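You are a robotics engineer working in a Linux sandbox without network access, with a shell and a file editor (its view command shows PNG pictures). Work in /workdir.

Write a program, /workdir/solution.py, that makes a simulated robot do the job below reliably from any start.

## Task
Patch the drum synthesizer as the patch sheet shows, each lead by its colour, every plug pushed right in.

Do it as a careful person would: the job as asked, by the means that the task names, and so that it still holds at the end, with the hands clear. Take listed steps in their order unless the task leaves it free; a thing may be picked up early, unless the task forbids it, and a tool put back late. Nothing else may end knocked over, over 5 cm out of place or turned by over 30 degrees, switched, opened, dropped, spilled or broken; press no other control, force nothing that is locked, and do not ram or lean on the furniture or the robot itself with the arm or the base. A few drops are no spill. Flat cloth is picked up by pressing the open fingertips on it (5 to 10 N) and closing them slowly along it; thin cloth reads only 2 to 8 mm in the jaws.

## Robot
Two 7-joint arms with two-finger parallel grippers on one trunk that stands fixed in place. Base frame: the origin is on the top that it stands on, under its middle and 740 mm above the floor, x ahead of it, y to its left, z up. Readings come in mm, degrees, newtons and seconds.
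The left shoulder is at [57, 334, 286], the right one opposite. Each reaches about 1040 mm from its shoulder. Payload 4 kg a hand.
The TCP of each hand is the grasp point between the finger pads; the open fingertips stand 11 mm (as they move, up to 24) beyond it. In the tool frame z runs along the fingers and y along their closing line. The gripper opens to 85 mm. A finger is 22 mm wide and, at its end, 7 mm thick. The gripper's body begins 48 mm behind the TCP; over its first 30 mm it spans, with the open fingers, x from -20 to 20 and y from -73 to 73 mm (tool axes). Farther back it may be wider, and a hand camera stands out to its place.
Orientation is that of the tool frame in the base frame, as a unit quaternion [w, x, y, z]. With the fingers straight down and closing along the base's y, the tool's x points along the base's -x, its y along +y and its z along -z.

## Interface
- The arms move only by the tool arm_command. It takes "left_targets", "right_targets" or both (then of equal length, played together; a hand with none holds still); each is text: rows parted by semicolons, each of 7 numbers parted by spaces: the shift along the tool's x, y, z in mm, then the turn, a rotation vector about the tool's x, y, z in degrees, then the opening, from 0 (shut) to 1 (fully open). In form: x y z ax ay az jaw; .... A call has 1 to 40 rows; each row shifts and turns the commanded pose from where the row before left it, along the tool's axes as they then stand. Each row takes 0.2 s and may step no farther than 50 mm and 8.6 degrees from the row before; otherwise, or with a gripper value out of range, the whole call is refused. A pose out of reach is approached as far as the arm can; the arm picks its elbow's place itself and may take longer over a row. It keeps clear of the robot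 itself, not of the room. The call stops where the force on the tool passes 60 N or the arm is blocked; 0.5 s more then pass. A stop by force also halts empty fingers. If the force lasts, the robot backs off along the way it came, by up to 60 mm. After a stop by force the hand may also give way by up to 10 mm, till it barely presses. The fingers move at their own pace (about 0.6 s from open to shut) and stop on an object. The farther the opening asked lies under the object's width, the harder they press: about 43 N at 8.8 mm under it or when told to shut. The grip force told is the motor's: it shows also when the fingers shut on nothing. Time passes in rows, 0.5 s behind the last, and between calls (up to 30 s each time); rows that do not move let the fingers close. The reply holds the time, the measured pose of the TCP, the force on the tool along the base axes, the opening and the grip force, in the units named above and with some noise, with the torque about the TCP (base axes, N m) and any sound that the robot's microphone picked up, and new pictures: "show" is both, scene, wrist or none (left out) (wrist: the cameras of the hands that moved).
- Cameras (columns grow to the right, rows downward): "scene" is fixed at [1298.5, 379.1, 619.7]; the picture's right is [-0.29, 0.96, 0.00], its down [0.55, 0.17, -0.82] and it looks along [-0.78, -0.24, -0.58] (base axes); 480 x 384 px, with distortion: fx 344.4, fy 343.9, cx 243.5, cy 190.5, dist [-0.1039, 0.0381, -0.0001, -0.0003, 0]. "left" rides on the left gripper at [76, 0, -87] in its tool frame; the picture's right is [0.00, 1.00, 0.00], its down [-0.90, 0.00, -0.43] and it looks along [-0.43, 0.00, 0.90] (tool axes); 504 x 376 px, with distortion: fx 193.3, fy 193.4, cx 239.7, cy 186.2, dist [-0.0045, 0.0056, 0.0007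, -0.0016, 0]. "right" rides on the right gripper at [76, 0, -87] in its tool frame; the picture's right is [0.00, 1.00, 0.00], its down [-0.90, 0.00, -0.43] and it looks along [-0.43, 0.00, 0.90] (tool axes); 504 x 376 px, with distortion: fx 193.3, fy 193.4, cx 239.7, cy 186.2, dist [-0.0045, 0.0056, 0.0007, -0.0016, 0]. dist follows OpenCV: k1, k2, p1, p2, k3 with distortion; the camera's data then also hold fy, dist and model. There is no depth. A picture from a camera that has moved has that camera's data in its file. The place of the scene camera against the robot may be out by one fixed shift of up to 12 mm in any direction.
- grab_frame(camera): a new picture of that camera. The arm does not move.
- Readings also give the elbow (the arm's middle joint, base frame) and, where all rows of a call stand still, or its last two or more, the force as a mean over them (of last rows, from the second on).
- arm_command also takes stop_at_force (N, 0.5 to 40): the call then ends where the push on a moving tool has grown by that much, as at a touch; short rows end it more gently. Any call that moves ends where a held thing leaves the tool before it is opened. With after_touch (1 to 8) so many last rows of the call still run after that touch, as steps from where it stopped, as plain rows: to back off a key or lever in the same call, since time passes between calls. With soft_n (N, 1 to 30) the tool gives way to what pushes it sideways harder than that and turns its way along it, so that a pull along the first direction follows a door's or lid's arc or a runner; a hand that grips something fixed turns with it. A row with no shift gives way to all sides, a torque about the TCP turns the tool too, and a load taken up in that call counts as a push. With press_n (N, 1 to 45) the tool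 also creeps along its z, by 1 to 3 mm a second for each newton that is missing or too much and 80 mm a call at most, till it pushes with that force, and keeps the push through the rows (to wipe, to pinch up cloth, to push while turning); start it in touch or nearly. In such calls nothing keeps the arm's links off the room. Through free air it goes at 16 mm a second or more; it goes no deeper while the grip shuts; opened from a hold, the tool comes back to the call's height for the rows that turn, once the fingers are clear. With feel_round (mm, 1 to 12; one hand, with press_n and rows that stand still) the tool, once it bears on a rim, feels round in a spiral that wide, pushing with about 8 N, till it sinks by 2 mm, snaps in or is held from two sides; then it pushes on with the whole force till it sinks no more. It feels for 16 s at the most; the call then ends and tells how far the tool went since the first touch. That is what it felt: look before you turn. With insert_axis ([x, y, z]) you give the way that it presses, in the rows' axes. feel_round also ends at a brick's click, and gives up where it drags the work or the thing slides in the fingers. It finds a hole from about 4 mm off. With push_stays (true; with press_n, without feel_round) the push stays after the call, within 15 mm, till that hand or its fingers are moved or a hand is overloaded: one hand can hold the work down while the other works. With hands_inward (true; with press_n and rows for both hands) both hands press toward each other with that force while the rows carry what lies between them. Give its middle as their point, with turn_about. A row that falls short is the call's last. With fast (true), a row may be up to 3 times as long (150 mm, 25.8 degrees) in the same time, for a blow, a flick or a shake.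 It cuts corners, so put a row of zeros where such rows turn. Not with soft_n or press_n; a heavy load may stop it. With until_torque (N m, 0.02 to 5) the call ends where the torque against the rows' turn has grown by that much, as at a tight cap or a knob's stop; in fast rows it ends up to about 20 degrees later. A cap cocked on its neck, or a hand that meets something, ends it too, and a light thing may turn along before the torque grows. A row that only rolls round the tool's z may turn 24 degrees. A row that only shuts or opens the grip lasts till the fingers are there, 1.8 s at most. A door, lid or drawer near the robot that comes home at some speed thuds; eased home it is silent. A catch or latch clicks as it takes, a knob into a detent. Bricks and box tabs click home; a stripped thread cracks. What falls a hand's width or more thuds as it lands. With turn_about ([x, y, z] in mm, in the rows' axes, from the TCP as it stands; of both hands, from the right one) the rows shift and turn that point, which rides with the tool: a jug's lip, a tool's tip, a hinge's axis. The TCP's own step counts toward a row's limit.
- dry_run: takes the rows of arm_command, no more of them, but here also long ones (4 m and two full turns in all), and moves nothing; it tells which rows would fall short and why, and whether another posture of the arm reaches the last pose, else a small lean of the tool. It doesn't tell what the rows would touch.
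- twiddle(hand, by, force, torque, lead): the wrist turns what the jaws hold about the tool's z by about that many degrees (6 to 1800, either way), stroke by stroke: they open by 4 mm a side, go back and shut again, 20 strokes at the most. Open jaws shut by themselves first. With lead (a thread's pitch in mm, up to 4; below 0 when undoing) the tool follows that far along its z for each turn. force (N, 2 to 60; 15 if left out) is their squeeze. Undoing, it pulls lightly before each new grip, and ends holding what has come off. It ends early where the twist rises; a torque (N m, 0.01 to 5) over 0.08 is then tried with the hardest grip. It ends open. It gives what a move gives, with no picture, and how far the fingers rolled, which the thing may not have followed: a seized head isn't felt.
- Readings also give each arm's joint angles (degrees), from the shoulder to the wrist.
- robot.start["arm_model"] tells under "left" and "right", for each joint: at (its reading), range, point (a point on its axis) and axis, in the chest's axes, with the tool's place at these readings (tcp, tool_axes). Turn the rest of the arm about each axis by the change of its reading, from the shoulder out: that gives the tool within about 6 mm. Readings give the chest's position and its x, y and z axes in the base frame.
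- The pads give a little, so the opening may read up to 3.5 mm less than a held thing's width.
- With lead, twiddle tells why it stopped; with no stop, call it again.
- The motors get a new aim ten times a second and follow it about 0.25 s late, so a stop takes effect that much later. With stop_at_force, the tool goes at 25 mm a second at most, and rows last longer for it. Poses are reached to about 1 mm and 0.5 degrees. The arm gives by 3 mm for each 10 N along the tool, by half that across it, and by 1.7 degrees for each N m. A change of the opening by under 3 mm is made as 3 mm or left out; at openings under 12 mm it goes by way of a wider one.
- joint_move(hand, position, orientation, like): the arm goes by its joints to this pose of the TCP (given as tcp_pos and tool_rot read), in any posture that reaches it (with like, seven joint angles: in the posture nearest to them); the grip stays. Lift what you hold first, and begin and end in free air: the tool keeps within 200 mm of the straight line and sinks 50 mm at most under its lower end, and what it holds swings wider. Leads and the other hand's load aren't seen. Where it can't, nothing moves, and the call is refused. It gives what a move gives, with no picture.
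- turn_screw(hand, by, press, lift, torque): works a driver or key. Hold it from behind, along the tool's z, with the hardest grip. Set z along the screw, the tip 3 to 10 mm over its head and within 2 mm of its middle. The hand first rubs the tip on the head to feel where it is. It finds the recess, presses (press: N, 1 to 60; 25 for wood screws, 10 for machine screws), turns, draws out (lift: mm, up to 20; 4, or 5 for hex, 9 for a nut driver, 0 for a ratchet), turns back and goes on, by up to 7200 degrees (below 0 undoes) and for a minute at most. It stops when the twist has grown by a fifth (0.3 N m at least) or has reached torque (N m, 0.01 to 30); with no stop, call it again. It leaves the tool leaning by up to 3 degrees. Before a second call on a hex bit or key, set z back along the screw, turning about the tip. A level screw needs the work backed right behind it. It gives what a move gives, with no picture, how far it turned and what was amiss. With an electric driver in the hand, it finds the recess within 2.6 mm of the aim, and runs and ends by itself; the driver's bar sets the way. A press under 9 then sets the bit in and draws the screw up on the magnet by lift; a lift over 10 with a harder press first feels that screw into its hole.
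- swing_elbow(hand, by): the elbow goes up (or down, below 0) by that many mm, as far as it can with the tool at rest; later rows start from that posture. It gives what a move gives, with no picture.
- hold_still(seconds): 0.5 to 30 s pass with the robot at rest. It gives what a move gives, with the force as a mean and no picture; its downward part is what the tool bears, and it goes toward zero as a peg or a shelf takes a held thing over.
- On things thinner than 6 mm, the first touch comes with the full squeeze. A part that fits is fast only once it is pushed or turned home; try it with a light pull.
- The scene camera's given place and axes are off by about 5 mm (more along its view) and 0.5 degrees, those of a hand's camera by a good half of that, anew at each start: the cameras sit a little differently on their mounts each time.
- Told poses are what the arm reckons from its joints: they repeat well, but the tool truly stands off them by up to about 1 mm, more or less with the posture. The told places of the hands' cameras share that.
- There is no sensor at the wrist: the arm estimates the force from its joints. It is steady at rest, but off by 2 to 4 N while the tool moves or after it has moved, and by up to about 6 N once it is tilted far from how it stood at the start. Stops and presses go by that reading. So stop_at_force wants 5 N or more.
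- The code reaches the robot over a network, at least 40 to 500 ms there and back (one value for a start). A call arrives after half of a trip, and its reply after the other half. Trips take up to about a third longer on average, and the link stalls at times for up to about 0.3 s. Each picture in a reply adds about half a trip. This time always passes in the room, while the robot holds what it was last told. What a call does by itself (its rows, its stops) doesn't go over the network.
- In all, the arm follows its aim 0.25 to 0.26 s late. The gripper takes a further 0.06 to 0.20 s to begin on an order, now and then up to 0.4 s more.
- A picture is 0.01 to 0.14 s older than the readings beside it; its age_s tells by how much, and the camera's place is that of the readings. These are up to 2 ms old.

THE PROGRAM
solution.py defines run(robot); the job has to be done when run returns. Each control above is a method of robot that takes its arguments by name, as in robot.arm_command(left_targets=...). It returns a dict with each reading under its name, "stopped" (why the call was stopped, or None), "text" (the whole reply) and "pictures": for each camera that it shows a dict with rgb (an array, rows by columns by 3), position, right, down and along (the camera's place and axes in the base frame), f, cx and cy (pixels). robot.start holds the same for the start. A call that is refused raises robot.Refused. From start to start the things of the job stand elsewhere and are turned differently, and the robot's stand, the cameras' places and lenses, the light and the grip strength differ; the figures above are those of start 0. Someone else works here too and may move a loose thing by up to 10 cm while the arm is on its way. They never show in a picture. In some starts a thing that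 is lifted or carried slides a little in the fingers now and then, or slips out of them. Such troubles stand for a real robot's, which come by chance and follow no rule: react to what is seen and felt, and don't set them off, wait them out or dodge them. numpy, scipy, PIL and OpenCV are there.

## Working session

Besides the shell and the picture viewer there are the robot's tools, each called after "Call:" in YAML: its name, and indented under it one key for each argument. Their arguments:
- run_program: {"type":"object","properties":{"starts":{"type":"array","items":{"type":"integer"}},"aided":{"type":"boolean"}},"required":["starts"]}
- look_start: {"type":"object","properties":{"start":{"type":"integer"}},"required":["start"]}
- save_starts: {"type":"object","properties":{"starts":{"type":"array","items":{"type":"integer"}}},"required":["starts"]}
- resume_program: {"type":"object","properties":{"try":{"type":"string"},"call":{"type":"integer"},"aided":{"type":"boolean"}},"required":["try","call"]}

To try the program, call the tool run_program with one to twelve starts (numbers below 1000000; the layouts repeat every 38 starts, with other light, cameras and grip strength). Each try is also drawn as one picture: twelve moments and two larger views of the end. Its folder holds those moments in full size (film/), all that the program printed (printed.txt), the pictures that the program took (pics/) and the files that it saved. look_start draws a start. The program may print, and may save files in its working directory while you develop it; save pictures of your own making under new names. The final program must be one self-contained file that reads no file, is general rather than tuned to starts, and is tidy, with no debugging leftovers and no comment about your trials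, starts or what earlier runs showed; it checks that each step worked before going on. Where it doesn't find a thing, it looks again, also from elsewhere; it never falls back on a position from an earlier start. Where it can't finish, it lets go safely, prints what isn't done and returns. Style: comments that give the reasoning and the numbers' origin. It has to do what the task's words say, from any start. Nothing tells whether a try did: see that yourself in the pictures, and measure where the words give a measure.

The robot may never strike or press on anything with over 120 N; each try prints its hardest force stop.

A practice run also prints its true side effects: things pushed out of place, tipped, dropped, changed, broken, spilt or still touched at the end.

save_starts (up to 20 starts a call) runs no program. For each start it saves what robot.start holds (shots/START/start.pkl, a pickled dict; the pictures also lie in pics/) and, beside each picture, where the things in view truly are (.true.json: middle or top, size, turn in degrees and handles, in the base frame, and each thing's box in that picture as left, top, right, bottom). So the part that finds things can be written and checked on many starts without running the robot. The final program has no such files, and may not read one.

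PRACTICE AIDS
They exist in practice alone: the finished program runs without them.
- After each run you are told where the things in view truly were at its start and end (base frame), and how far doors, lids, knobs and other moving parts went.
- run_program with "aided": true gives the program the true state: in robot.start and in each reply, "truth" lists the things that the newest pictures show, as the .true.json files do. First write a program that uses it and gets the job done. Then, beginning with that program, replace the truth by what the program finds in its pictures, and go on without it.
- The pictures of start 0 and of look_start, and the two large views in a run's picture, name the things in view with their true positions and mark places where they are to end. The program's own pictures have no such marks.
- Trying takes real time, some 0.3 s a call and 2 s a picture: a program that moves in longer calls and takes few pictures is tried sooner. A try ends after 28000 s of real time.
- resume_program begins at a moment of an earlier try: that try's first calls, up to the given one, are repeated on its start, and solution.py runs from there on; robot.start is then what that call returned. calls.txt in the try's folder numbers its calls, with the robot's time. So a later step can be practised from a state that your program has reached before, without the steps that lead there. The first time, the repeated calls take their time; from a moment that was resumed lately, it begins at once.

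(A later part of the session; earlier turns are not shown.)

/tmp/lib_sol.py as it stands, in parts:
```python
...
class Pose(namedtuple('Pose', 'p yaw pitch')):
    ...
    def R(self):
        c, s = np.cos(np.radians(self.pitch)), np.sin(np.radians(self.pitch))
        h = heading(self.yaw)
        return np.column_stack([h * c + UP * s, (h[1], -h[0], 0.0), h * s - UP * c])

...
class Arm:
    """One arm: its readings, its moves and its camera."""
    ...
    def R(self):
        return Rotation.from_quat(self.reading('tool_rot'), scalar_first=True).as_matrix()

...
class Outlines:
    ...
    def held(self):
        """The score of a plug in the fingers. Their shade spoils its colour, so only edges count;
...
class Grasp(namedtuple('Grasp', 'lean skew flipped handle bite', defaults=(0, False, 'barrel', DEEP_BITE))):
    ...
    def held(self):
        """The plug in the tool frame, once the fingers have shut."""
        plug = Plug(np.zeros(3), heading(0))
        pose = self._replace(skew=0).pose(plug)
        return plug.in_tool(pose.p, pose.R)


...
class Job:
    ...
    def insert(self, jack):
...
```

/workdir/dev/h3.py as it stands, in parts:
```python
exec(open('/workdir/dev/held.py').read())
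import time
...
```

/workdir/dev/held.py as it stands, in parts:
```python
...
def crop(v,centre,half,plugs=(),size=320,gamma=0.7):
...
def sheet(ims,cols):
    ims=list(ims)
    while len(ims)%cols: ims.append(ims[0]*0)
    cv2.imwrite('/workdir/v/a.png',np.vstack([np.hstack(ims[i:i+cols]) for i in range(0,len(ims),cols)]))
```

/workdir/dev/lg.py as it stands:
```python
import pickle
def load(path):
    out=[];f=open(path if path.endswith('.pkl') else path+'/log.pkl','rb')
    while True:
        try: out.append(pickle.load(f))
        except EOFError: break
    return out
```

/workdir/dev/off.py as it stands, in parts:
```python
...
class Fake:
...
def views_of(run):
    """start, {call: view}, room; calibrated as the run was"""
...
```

View /workdir/v/a.png

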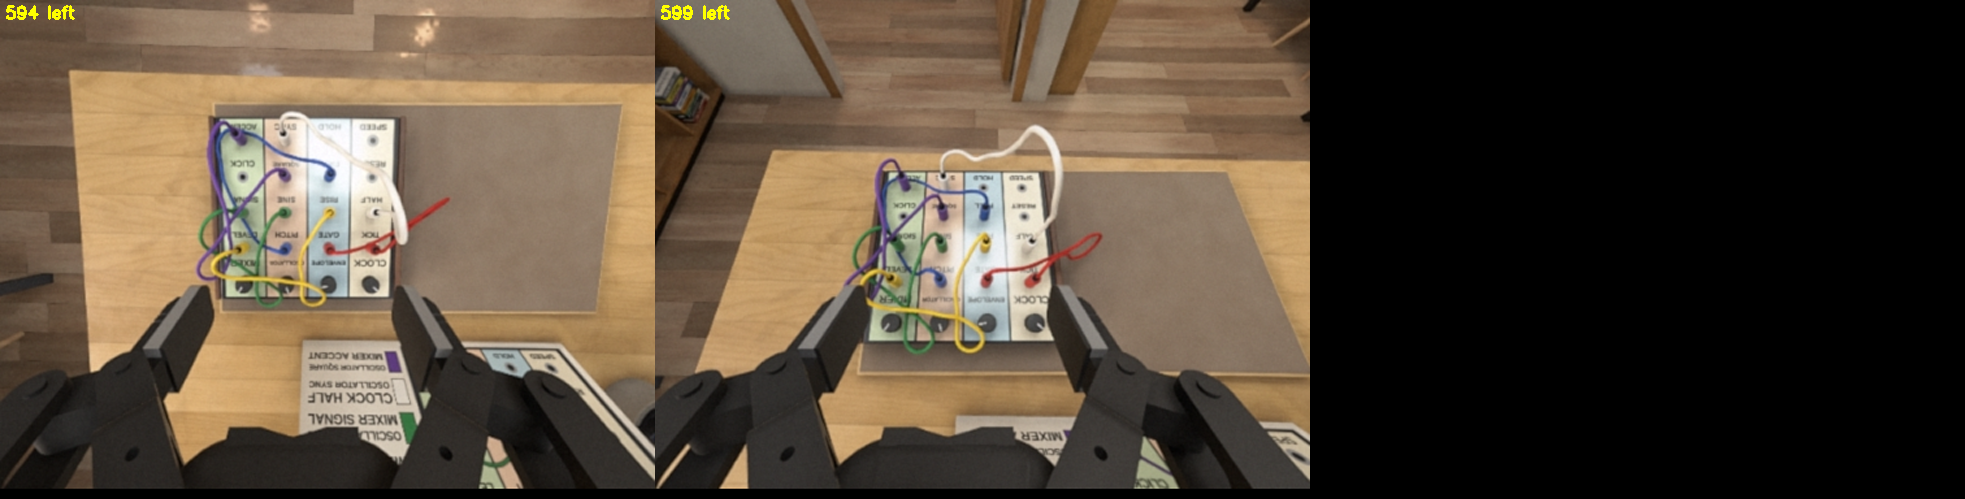

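```bash
cd /workdir; cat > dev/hp.py <<'E'
# hp.py run:call,call ... crops round the held plug
exec(open('/workdir/dev/held.py').read())
ims=[]
for a in sys.argv[1:]:
    run,cs=a.split(':');st,B,room=views_of(run)
    for c in cs.split(','):
        v=B[int(c)];h=Arm(Fake(st),'left',v.rd)
        im=crop(v,h.p+h.R@np.array([15,0,45.]),75,[],330,0.8);cv2.putText(im,run[9:]+':'+c,(5,18),0,0.55,(0,255,255),2);ims.append(im)
        T=[t for t in (v.truth or []) if 'plug' in t['name'] and np.linalg.norm(np.array(t['centre'])-h.p)<70]
        print(run,c,[(((np.array(t['centre'])-h.p)@h.R).round(1),t.get('tilt')) for t in T])
sheet(ims,6)
E
python dev/hp.py 022_start19:138,141,150,153,162,165 022_start10:291,294,304,307,316,328 022_start4:304,307,316,319,328; python - <<'E'
import sys;sys.path.insert(0,'/workdir/dev')
from lg import load
L=load('/workdir/runs/022_start19')
for i in (145,157,169): print(L[i][2]['text'][:900],'\n')
E
```

```text
022_start19 138 [(array([-10.6,   0.3,  32.9]), 68)]
022_start19 141 [(array([-9.7,  0.2, 32.2]), 55)]
022_start19 150 [(array([-13.7,  -0.4,  30.4]), 72)]
022_start19 153 [(array([-13.5,  -0.2,  30.9]), 59)]
022_start19 162 [(array([-15.5,   0.3,  29.1]), 75)]
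022_start19 165 [(array([-15.5,  -0.2,  28.2]), 81)]
022_start10 291 []
022_start10 294 []
022_start10 304 []
022_start10 307 []
022_start10 316 []
022_start10 328 []
022_start4 304 []
022_start4 307 []
022_start4 316 []
022_start4 319 []
022_start4 328 []
time: 276.0
left_tcp_pos: [505.4, 333.4, 86.8]
left_tool_rot: [-0.222, 0.734, -0.584, -0.267]
left_force: [-0.8, -0.4, 2.9]
left_mean force: [-0.42, -1.11, 5.04]
left_moment: [-0.13, -0.06, 0.01]
left_gripper_width: 13.7
left_finger_force: 32.7
left_joint angles: [22.1, 49.3, 0.9, 90.0, 34.7, 69.7, 34.7]
left_elbow: [356.9, 215.1, 560.0]
right_tcp_pos: [477.8, -554.9, 405.9]
right_tool_rot: [0.0, 0.0, 1.0, -0.002]
right_force: [0.6, 0.2, -0.5]
right_mean force: [0.62, 0.18, -0.51]
right_moment: [-0.07, 0.05, -0.43]
right_gripper_width: 85.0
right_finger_force: 0.0
right_joint angles: [-9.5, 24.0, 33.4, 60.6, -12.9, 98.7, -141.4]
right_elbow: [231.0, -364.9, 669.0]
left joints allow a turn about the tool's z of: [160.0, -290.0]
the left tool went since the first touch: [0.2, -2.2, -12.2]
chest position: [-0.0, -0.2, 285.8]
chest axes: [[1.0, 0.0, 0.0], [0.0, 1.0, 0.0], [0.0, 0.0, 1.0]]
st 

time: 297.3
left_tcp_pos: [498.0, 334.8, 87.7]
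left_tool_rot: [0.213, -0.57, 0.778, 0.156]
left_force: [-0.9, -0.4, 0.7]
left_mean force: [-1.11, -1.1, 5.02]
left_moment: [0.29, 0.05, 0.07]
left_gripper_width: 13.7
left_finger_force: 33.2
left_joint angles: [18.6, 37.0, -2.4, 111.5, 48.7, 44.8, 47.7]
left_elbow: [301.2, 255.0, 622.1]
right_tcp_pos: [477.8, -554.9, 405.9]
right_tool_rot: [0.0, 0.0, 1.0, -0.002]
right_force: [0.6, 0.2, -0.5]
right_mean force: [0.6, 0.19, -0.49]
right_moment: [-0.07, 0.05, -0.43]
right_gripper_width: 85.0
right_finger_force: 0.0
right_joint angles: [-9.5, 24.0, 33.4, 60.6, -12.9, 98.7, -141.4]
right_elbow: [231.0, -364.9, 669.0]
left joints allow a turn about the tool's z of: [140.0, -330.0]
the left tool went since the first touch: [-0.4, -2.2, -10.1]
chest position: [-0.0, -0.2, 285.8]
chest axes: [[1.0, 0.0, 0.0], [0.0, 1.0, 0.0], [0.0, 0.0, 1.0]]
stoppe 

time: 332.1
left_tcp_pos: [504.2, 337.6, 87.5]
left_tool_rot: [-0.187, 0.744, -0.6, -0.228]
left_force: [-1.3, 0.7, 9.1]
left_mean force: [-1.11, -0.84, 6.95]
left_moment: [0.12, -0.07, -0.37]
left_gripper_width: 13.7
left_finger_force: 32.5
left_joint angles: [18.3, 45.6, -0.5, 93.4, 33.0, 64.3, 38.3]
left_elbow: [346.9, 241.1, 580.3]
right_tcp_pos: [477.8, -555.0, 405.9]
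right_tool_rot: [0.0, 0.0, 1.0, -0.002]
right_force: [0.7, 0.0, -0.6]
right_mean force: [0.66, 0.15, -0.55]
right_moment: [-0.09, 0.09, -0.46]
right_gripper_width: 85.0
right_finger_force: 0.0
right_joint angles: [-9.5, 24.0, 33.4, 60.6, -12.9, 98.7, -141.4]
right_elbow: [231.0, -364.9, 669.0]
left joints allow a turn about the tool's z of: [160.0, -300.0]
the left tool went since the first touch: [-0.1, -0.4, 0.0]
chest position: [-0.0, -0.2, 285.8]
chest axes: [[1.0, 0.0, 0.0001], [0.0, 1.0, 0.0001], [-0.0001, -0.000 
```

View /workdir/v/a.png

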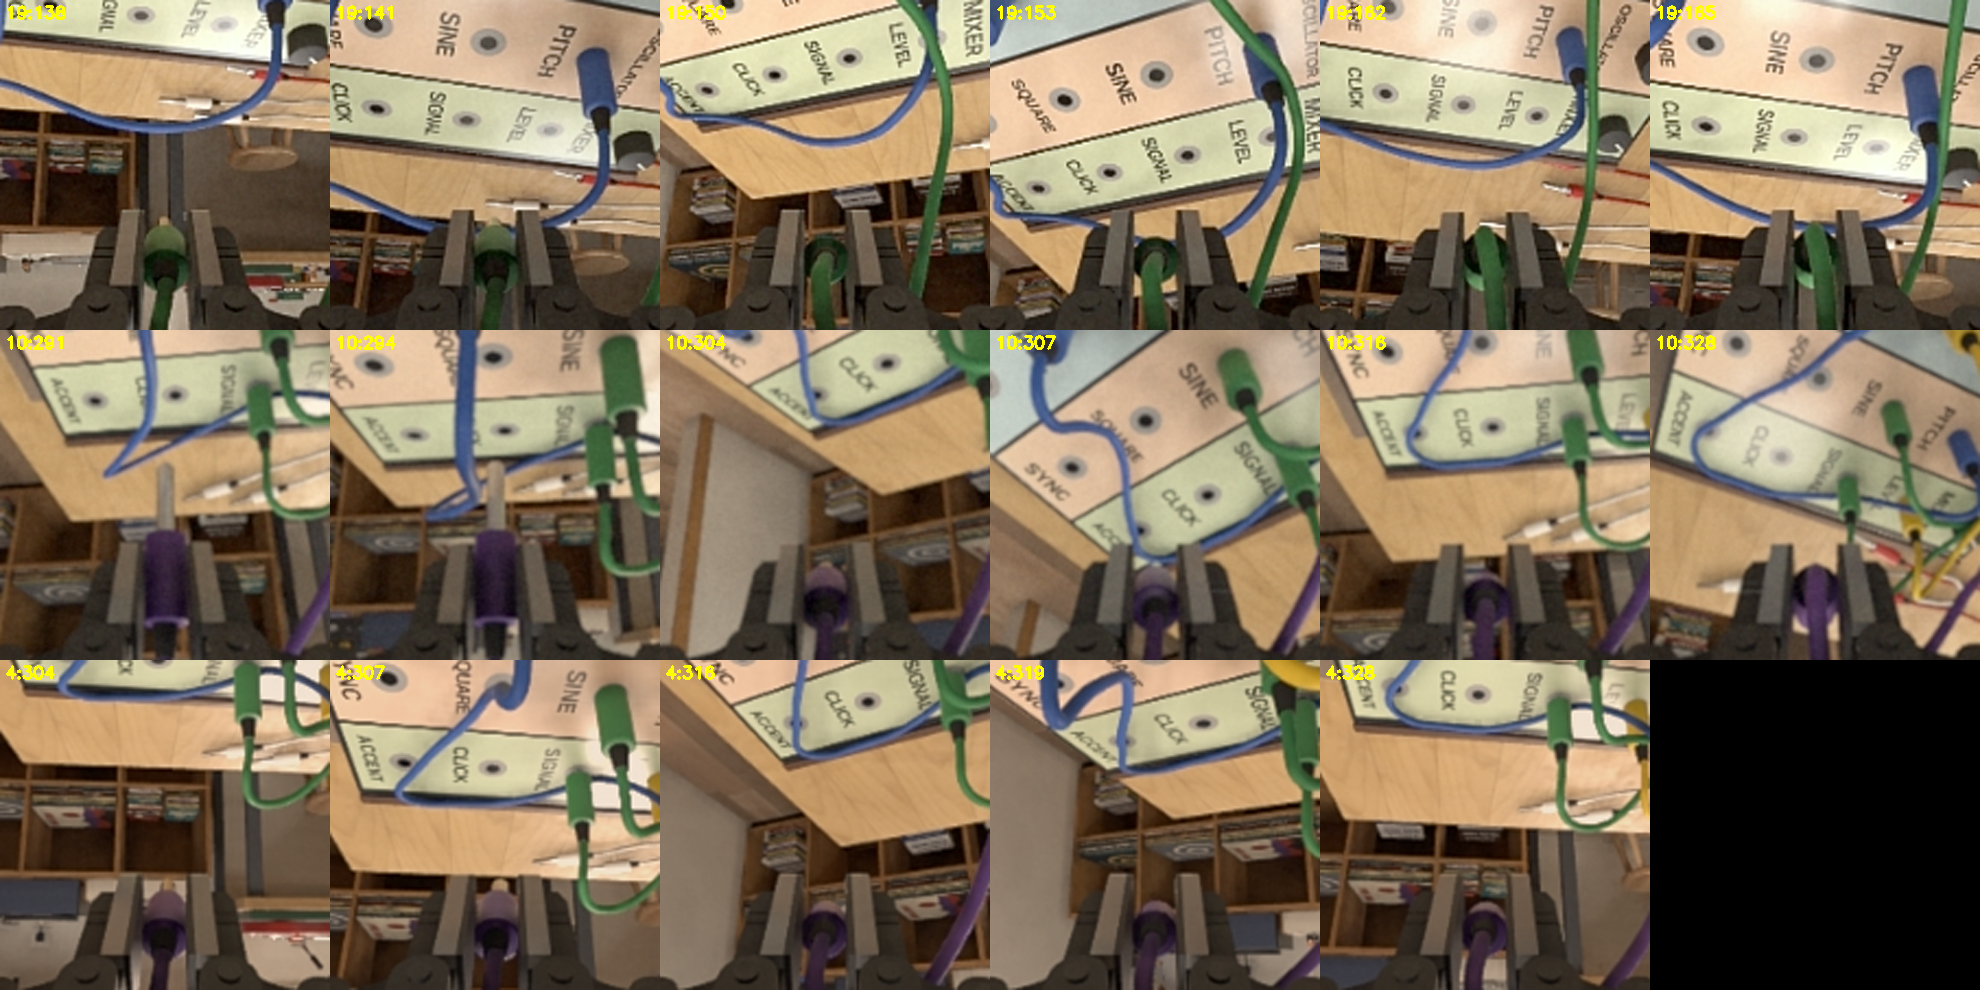

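```bash
cd /workdir; ls; wc -l src/*.py dev/*.py; cat b.sh; cat src/10_core.py src/20_arm.py
```

```text
__pycache__
b.sh
dev
mont.py
pics
runs
shots
solution.py
src
src_018
src_old1
start0
t1.py
t2.py
t3.py
t4.py
t5.py
tr.py
v
   226 src/10_core.py
   151 src/20_arm.py
   237 src/30_panel.py
   283 src/40_leads.py
   124 src/50_room.py
   638 src/60_job.py
    47 dev/base0.py
    14 dev/calls.py
    21 dev/down.py
    26 dev/down2.py
    20 dev/e1.py
    32 dev/e2.py
    16 dev/e3.py
    18 dev/e4.py
    25 dev/e5.py
    11 dev/elbow.py
    17 dev/feas.py
    24 dev/geo.py
    45 dev/h2.py
    14 dev/h3.py
    21 dev/handpic.py
    22 dev/held.py
    11 dev/hp.py
    10 dev/lay.py
     7 dev/lg.py
     2 dev/lim.py
     5 dev/mkstate.py
    36 dev/mock.py
    18 dev/near.py
    28 dev/off.py
   148 dev/old_arm.py
    15 dev/pics.py
    10 dev/pp.py
    52 dev/rec.py
    38 dev/s1.py
    20 dev/seat.py
    14 dev/show.py
    24 dev/t_held.py
    16 dev/t_lie.py
    21 dev/t_plug.py
    11 dev/t_track.py
    14 dev/why.py
    11 dev/x1.py
  2543 total
#!/bin/bash
# b.sh extra-files...: builds solution.py
cd /workdir; cat src/*.py "$@" > solution.py; python -m py_compile solution.py
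"""Patches the drum synthesizer as its patch sheet shows.

The arm nearer to the synthesizer finds the panel, reads the sheet and then takes
one plug after another from where it lies. Over the jack the hand's camera measures
how the plug sits in the fingers. The pin is felt into the jack and let go, and the
fingertips press the plug home from above, which also tells how deep it sits. A cord
that has got under a plug is combed out. The synthesizer stands loose, so wherever
a cord could catch on the hand, the hand moves by feel.
"""
import contextlib
import copy
import functools
import itertools
from collections import Counter, namedtuple

import cv2
import numpy as np
from scipy.optimize import least_squares, minimize
from scipy.spatial.transform import Rotation

UP = np.array([0.0, 0.0, 1.0])


class Trouble(Exception):
    """A step did not work; the caller may look again and retry."""


class Snag(Trouble):
    """The hand, or the lead in it, was held back on its way."""


# ---------------------------------------------------------------------------
# Geometry. Lengths are in mm and angles in degrees, in the base frame.
# ---------------------------------------------------------------------------

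def unit(v):
    return v / np.linalg.norm(v, axis=-1, keepdims=True)


def heading(yaw):
    return np.array([np.cos(np.radians(yaw)), np.sin(np.radians(yaw)), 0.0])


def yaw_of(v):
    return np.degrees(np.arctan2(v[1], v[0]))


def wrap(angle):
    return (angle + 180.0) % 360.0 - 180.0


def turn(rotvec):
    return cv2.Rodrigues(np.radians(np.asarray(rotvec, float)))[0]


def turn_between(first, second):
    """Rotation vector from one attitude to another, in the axes of the first."""
    return np.degrees(Rotation.from_matrix(first.T @ second).as_rotvec())


def box_distance(points, low, high):
    """Signed distance from a box whose edges run along the points' axes."""
    d = np.maximum(np.subtract(low, points), np.subtract(points, high))
    return np.linalg.norm(np.maximum(d, 0), axis=-1) + np.minimum(d.max(-1), 0)


def segment_distance(points, a, b):
    t = np.clip((points - a) @ (b - a) / ((b - a) @ (b - a)), 0, 1)
    return np.linalg.norm(points - a - t[..., None] * (b - a), axis=-1)


class Pose(namedtuple('Pose', 'p yaw pitch')):
    """A tool pose with a level closing line, which is all that this job needs.

    The hand's camera is on the side that yaw points to. At pitch 0 the fingers
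    point down; a positive pitch swings them toward yaw, so the camera is on top.
    """

    @property
    def R(self):
        c, s = np.cos(np.radians(self.pitch)), np.sin(np.radians(self.pitch))
        h = heading(self.yaw)
        return np.column_stack([h * c + UP * s, (h[1], -h[0], 0.0), h * s - UP * c])

    def moved(self, by):
        return self._replace(p=self.p + by)

    def at_height(self, z):
        return self.moved(UP * (z - self.p[2]))

    def apart(self, other):
        """A distance in which a degree counts as much as it moves the camera."""
        return np.linalg.norm([*(self.p - other.p), 2 * (self.yaw - other.yaw), 2 * (self.pitch - other.pitch)])

    def to_base(self, points):
        return self.p + np.asarray(points, float) @ self.R.T

    @staticmethod
    def placing(tool_point, place, yaw, pitch):
        """The pose that brings a point of the tool to a place."""
        return Pose(place - Pose(np.zeros(3), yaw, pitch).to_base(tool_point), yaw, pitch)


def trace(poses, step=40.0, swing=8.0):
    """Poses along straight legs, without the first, no more than a step apart."""
    out = []
    for a, b in zip(poses, poses[1:]):
        angle = np.hypot(b.yaw - a.yaw, b.pitch - a.pitch)
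        n = int(np.ceil(max(np.linalg.norm(b.p - a.p) / step, angle / swing, 1)))
        out += [Pose(*(x + (y - x) * k / n for x, y in zip(a, b))) for k in range(1, n + 1)]
    return out


# ---------------------------------------------------------------------------
# The hand's shape, in the tool frame, for clearances and for what it hides.
# ---------------------------------------------------------------------------

CAMERA = np.array([76.0, 0.0, -87.0])
HALF_FINGER = 11.0


def fingertip(opening):
    """How far the tips stand beyond the TCP: each swings on a link of 57.5 mm."""
    return np.sqrt(57.5 ** 2 - (opening / 2 - 5.5) ** 2) - 33.0


def hand_parts(opening):
    """The corners of convex parts, measured in pictures of one hand by the other."""
    y, z = opening / 2, fingertip(opening)
    knuckle = np.array([62.0, -87.0]) + np.array([-5.0, 21.0]) * (85 - opening) / 71
    finger = [
        (11, [(y, z), (y + 7, z), (y + 13, z - 9), (y, z - 38), (y + 13, z - 34)]),
        (13, [(y, z - 38), (y + 11, z - 28), (y + 31, z - 47), (y + 2, z - 51)]),
        (11, [(y + 20, z - 52), (y + 31, z - 47), knuckle + (7, 0), knuckle - (10, 10)]),
        (19, [(y + 1, z - 42), (y + 13, z - 42), (21, -80), (6, -80)])]
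    parts = [np.array([(sx * half, sy * a, b) for sx in (-1, 1) for a, b in outline])
             for half, outline in finger for sy in (-1, 1)]
    ring = np.array([heading(a) for a in range(0, 360, 45)])
    parts.append(np.array([(sx * a, sy * b, c) for sx in (-1, 1) for sy in (-1, 1)
                           for a, b, c in ((18, 20, -48), (20, 43, -78), (34, 32, -105))]))
    parts.append(np.vstack([ring * 40 + UP * -105, ring * 45 + UP * -200]))
    parts.append(np.vstack([ring * 45 + UP * -200, ring * 48 + UP * -340]))
    parts.append(np.array(list(itertools.product((35, 77), (-47, 47), (-166, -141)))))
    parts.append(np.array(list(itertools.product((-58, -30), (-15, 15), (-120, -81)))))
    parts.append(np.array([(a, sy * 15, b) for sy in (-1, 1)
                           for a, b in ((88, -80), (62, -92), (74, -118), (100, -106))]))
    return parts


@functools.lru_cache(None)
def hand_points(opening):
    """Points on the parts' edges and diagonals, closer together than a plug is wide."""
    out = []
    for part in hand_parts(opening):
        for a, b in itertools.combinations(part, 2):
            out.append(np.linspace(a, b, int(np.linalg.norm(b - a) / (6 if a[2] > -150 else 30)) + 2))
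    points = np.vstack(out)
    cells = np.round(points / np.clip(np.round(-points[:, 2:] / 12), 2, 14)).astype(int)
    return np.vstack([points[np.unique(cells, axis=0, return_index=True)[1]], *hand_parts(opening)])


# ---------------------------------------------------------------------------
# Pictures
# ---------------------------------------------------------------------------

class View:
    """A picture with its camera's place, which calibration may correct."""

    def __init__(self, name, picture, gains=1, mount=np.zeros(6)):
        self.name, self.lens, self.mount = name, picture, mount
        self.rgb = np.asarray(picture['rgb'], np.float32) * gains
        self.told = (np.array(picture['position'], float),
                     np.array([picture[k] for k in ('right', 'down', 'along')], float))
        self.correct(0)
        self.seen = np.ones(self.rgb.shape[:2], np.float32)

    def correct(self, error):
        """Applies the mount's error and a further one: a shift and a turn in the camera's axes."""
        (position, axes), error = self.told, self.mount + error
        self.position, self.axes = position + error[:3] @ axes, turn(error[3:]).T @ axes

    def in_tool(self, p, R):
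        """The view in the frame of the tool that carries the camera."""
        view = copy.copy(self)
        view.told = (self.told[0] - p) @ R, self.told[1] @ R
        view.correct(0)
        return view

    def project(self, points):
        c = (np.asarray(points) - self.position) @ self.axes.T
        depth = np.maximum(c[..., 2], 1e-3)
        # Far outside the picture the lens polynomial would fold back into it.
        x, y = np.clip(c[..., 0] / depth, -2, 2), np.clip(c[..., 1] / depth, -2, 2)
        k1, k2, p1, p2, k3 = self.lens['dist']
        r = x * x + y * y
        gain = 1 + r * (k1 + r * (k2 + r * k3))
        return np.stack([
            self.lens['cx'] + self.lens['f'] * (x * gain + 2 * p1 * x * y + p2 * (r + 2 * x * x)),
            self.lens['cy'] + self.lens['fy'] * (y * gain + 2 * p2 * x * y + p1 * (r + 2 * y * y))], -1)

    def rays(self, pixels):
        lens = self.lens
        matrix = np.array([[lens['f'], 0, lens['cx']], [0, lens['fy'], lens['cy']], [0, 0, 1]])
        xy = cv2.undistortPoints(np.asarray(pixels, float).reshape(-1, 1, 2), matrix,
                                 np.asarray(lens['dist'], float))[:, 0]
        return unit(np.column_stack([xy, np.ones(len(xy))]) @ self.axes)

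    def sample(self, image, points):
        """An image's values at a 2-D array of points in the room; 0 outside it."""
        uv = self.project(points).astype(np.float32)
        return cv2.remap(image, uv[..., 0], uv[..., 1], cv2.INTER_LINEAR)

    def hide(self, parts):
        """Marks the pixels behind convex parts as telling nothing."""
        for part in parts:
            a, b = np.triu_indices(len(part), 1)
            points = np.vstack([part[a] + (part[b] - part[a]) * t for t in np.linspace(0, 1, 6)])
            c = (points - self.position) @ self.axes.T
            points = points[(c[:, 2] > 8) & (np.abs(c[:, :2]).max(1) < 2 * c[:, 2])]
            if len(points) > 2:
                hull = cv2.convexHull(np.round(self.project(points) * 8).astype(np.int32))
                cv2.fillConvexPoly(self.seen, hull, 0.0, shift=3)


def plane_grid(origin, across, down, us, vs):
    return origin + np.asarray(us)[None, :, None] * across + np.asarray(vs)[:, None, None] * down


# ---------------------------------------------------------------------------
# The arms
# ---------------------------------------------------------------------------

FULL_OPENING = 85.0
UPPER_ARM, FOREARM, TOOL_LENGTH = 421.0, 314.0, 310.0       # between the arm model's joints
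STILL = np.zeros(6)
TOUCH = 7.0     # N: over the reading's error of 4, under the 10 that drag the synthesizer


class Arm:
    """One arm: its readings, its moves and its camera."""

    def __init__(self, robot, name, readings):
        self.robot, self.name, self.readings = robot, name, readings
        second_joint = robot.start['arm_model'][name]['point'][1]
        self.shoulder = readings['chest position'] + second_joint @ np.array(readings['chest axes'])
        self.opening = min(self.width, FULL_OPENING)
        self.mount = np.zeros(6)
        self.gains = np.ones(3, np.float32)
        self.heard = ''

    def reading(self, what):
        return np.array(self.readings[f'{self.name}_{what}'], float)

    @property
    def p(self):
        return self.reading('tcp_pos')

    @property
    def R(self):
        return Rotation.from_quat(self.reading('tool_rot'), scalar_first=True).as_matrix()

    @property
    def width(self):
        return float(self.reading('gripper_width'))

    @property
    def force(self):
        return self.reading('force')

    def outward(self, place):
        return yaw_of(place - self.shoulder)

    def unwound(self, pose):
        """The pose with its yaw counted within the last joint's range, whose
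        middle lies where the camera is on the side away from the shoulder."""
        outward = self.outward(pose.p)
        return pose._replace(yaw=outward + wrap(pose.yaw - outward))

    @property
    def pose(self):
        R = self.R
        return self.unwound(Pose(self.p, yaw_of(R[:, 1]) + 90, np.degrees(np.arctan2(R[2, 0], -R[2, 2]))))

    def parts(self):
        return [self.p + part @ self.R.T for part in hand_parts(min(self.width, FULL_OPENING))]

    def forearm(self, pose):
        """Points from the wrist to the elbow, with the elbow as high as it can be."""
        wrist = pose.to_base((0, 0, -TOOL_LENGTH))
        span, axis = np.linalg.norm(wrist - self.shoulder), unit(wrist - self.shoulder)
        along = min((UPPER_ARM ** 2 - FOREARM ** 2 + span ** 2) / (2 * span), UPPER_ARM)
        elbow = self.shoulder + along * axis + np.sqrt(UPPER_ARM ** 2 - along ** 2) * unit(UP - axis * axis[2])
        return np.linspace(wrist, elbow, 12)

    def lift_elbow(self):
        """The arm lets its elbow sink when the hand turns; this brings it back up."""
        lack = self.forearm(self.pose)[-1, 2] - self.reading('elbow')[2]
        if lack > 30:
            with contextlib.suppress(self.robot.Refused):
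                self.readings.update(self.robot.swing_elbow(hand=self.name, by=float(lack)))
                note('  elbow', lack, self.forearm(self.pose)[-1, 2] - self.reading('elbow')[2], self.reading('joint angles'))

    def targets(self, rows):
        jaw = self.opening / FULL_OPENING
        return {f'{self.name}_targets': ';'.join(' '.join(f'{v:.3f}' for v in (*row, jaw)) for row in rows)}

    def rows_along(self, poses, step=48.0, swing=8.4):
        """Rows from here through the poses, a little under the interface's limits."""
        p, R, rows = self.p, self.R, []
        for pose in trace([self.pose, *map(self.unwound, poses)], step, swing):
            shift, rotation = pose.p - p, turn_between(R, pose.R)
            n = int(np.linalg.norm(rotation) / (swing + 0.1)) + 1
            for _ in range(n):
                rows.append(np.r_[shift @ R, rotation] / n)
                R = R @ turn(rotation / n)
            p = pose.p
        return rows

    def reaches(self, *poses):
        """Whether the arm could follow this path from where it is."""
        rows = self.rows_along(poses, step=250.0, swing=25.0)
        return 'fall short' not in self.robot.dry_run(**self.targets(rows[:40]))['text']

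    def call(self, rows, **options):
        """Sends rows; tells why the call stopped, if it did."""
        self.heard = ''
        for first in range(0, len(rows), 40):
            self.readings.update(self.robot.arm_command(**self.targets(rows[first:first + 40]), **options))
            lines = self.readings['text'].splitlines()
            self.heard += ' '.join(line for line in lines if line.startswith('heard'))
            why = self.readings['stopped'] or next((line for line in lines if 'out of reach' in line), None)
            if why:
                return why
        return None

    def go(self, *poses, step=48.0, **options):
        """Moves through poses and comes to rest, or raises why it didn't."""
        why = self.call(self.rows_along(poses, step) + [STILL], **options)
        if why:
            raise Trouble(why)

    def feel(self, *poses, step=10.0, patience=3):
        """Moves until something holds the hand back; tells whether it got through.

        The reading's own error can stop it too, but not twice at one place.
        """
        ahead, stops = trace([self.pose, *map(self.unwound, poses)], step, 4.0), []
        while why := self.call(self.rows_along(ahead) + [STILL], stop_at_force=TOUCH):
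            here = self.pose
            note('  stop', why[17:70], here.p, here.yaw, here.pitch, self.force, 'to', ahead[-1].p)
            if len(stops) == patience or any(here.apart(stop) < 18 for stop in stops):
                return False
            stops.append(here)
            ahead = ahead[np.argmin([pose.apart(here) for pose in ahead]) + 1:] or ahead[-1:]
        return True

    def set_fingers(self, opening):
        self.opening = opening
        self.call([STILL])

    def unfold(self, pose):
        """Goes by the joints to a pose, with the elbow up and no joint near its end."""
        outward = self.outward(pose.p)
        like = [-outward, 35, 0, 75, 0, 60, wrap(outward - pose.yaw)]
        try:
            self.readings.update(self.robot.joint_move(
                hand=self.name, position=pose.p.tolist(), like=[float(angle) for angle in like],
                orientation=Rotation.from_matrix(pose.R).as_quat(scalar_first=True).tolist()))
        except self.robot.Refused:
            return False
        return np.linalg.norm(self.p - pose.p) < 10

    def picture(self):
        reply = self.robot.grab_frame(camera=self.name)
        view = View(self.name, reply['pictures'][self.name], self.gains, self.mount)
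        view.hide(self.parts())
        return view
```

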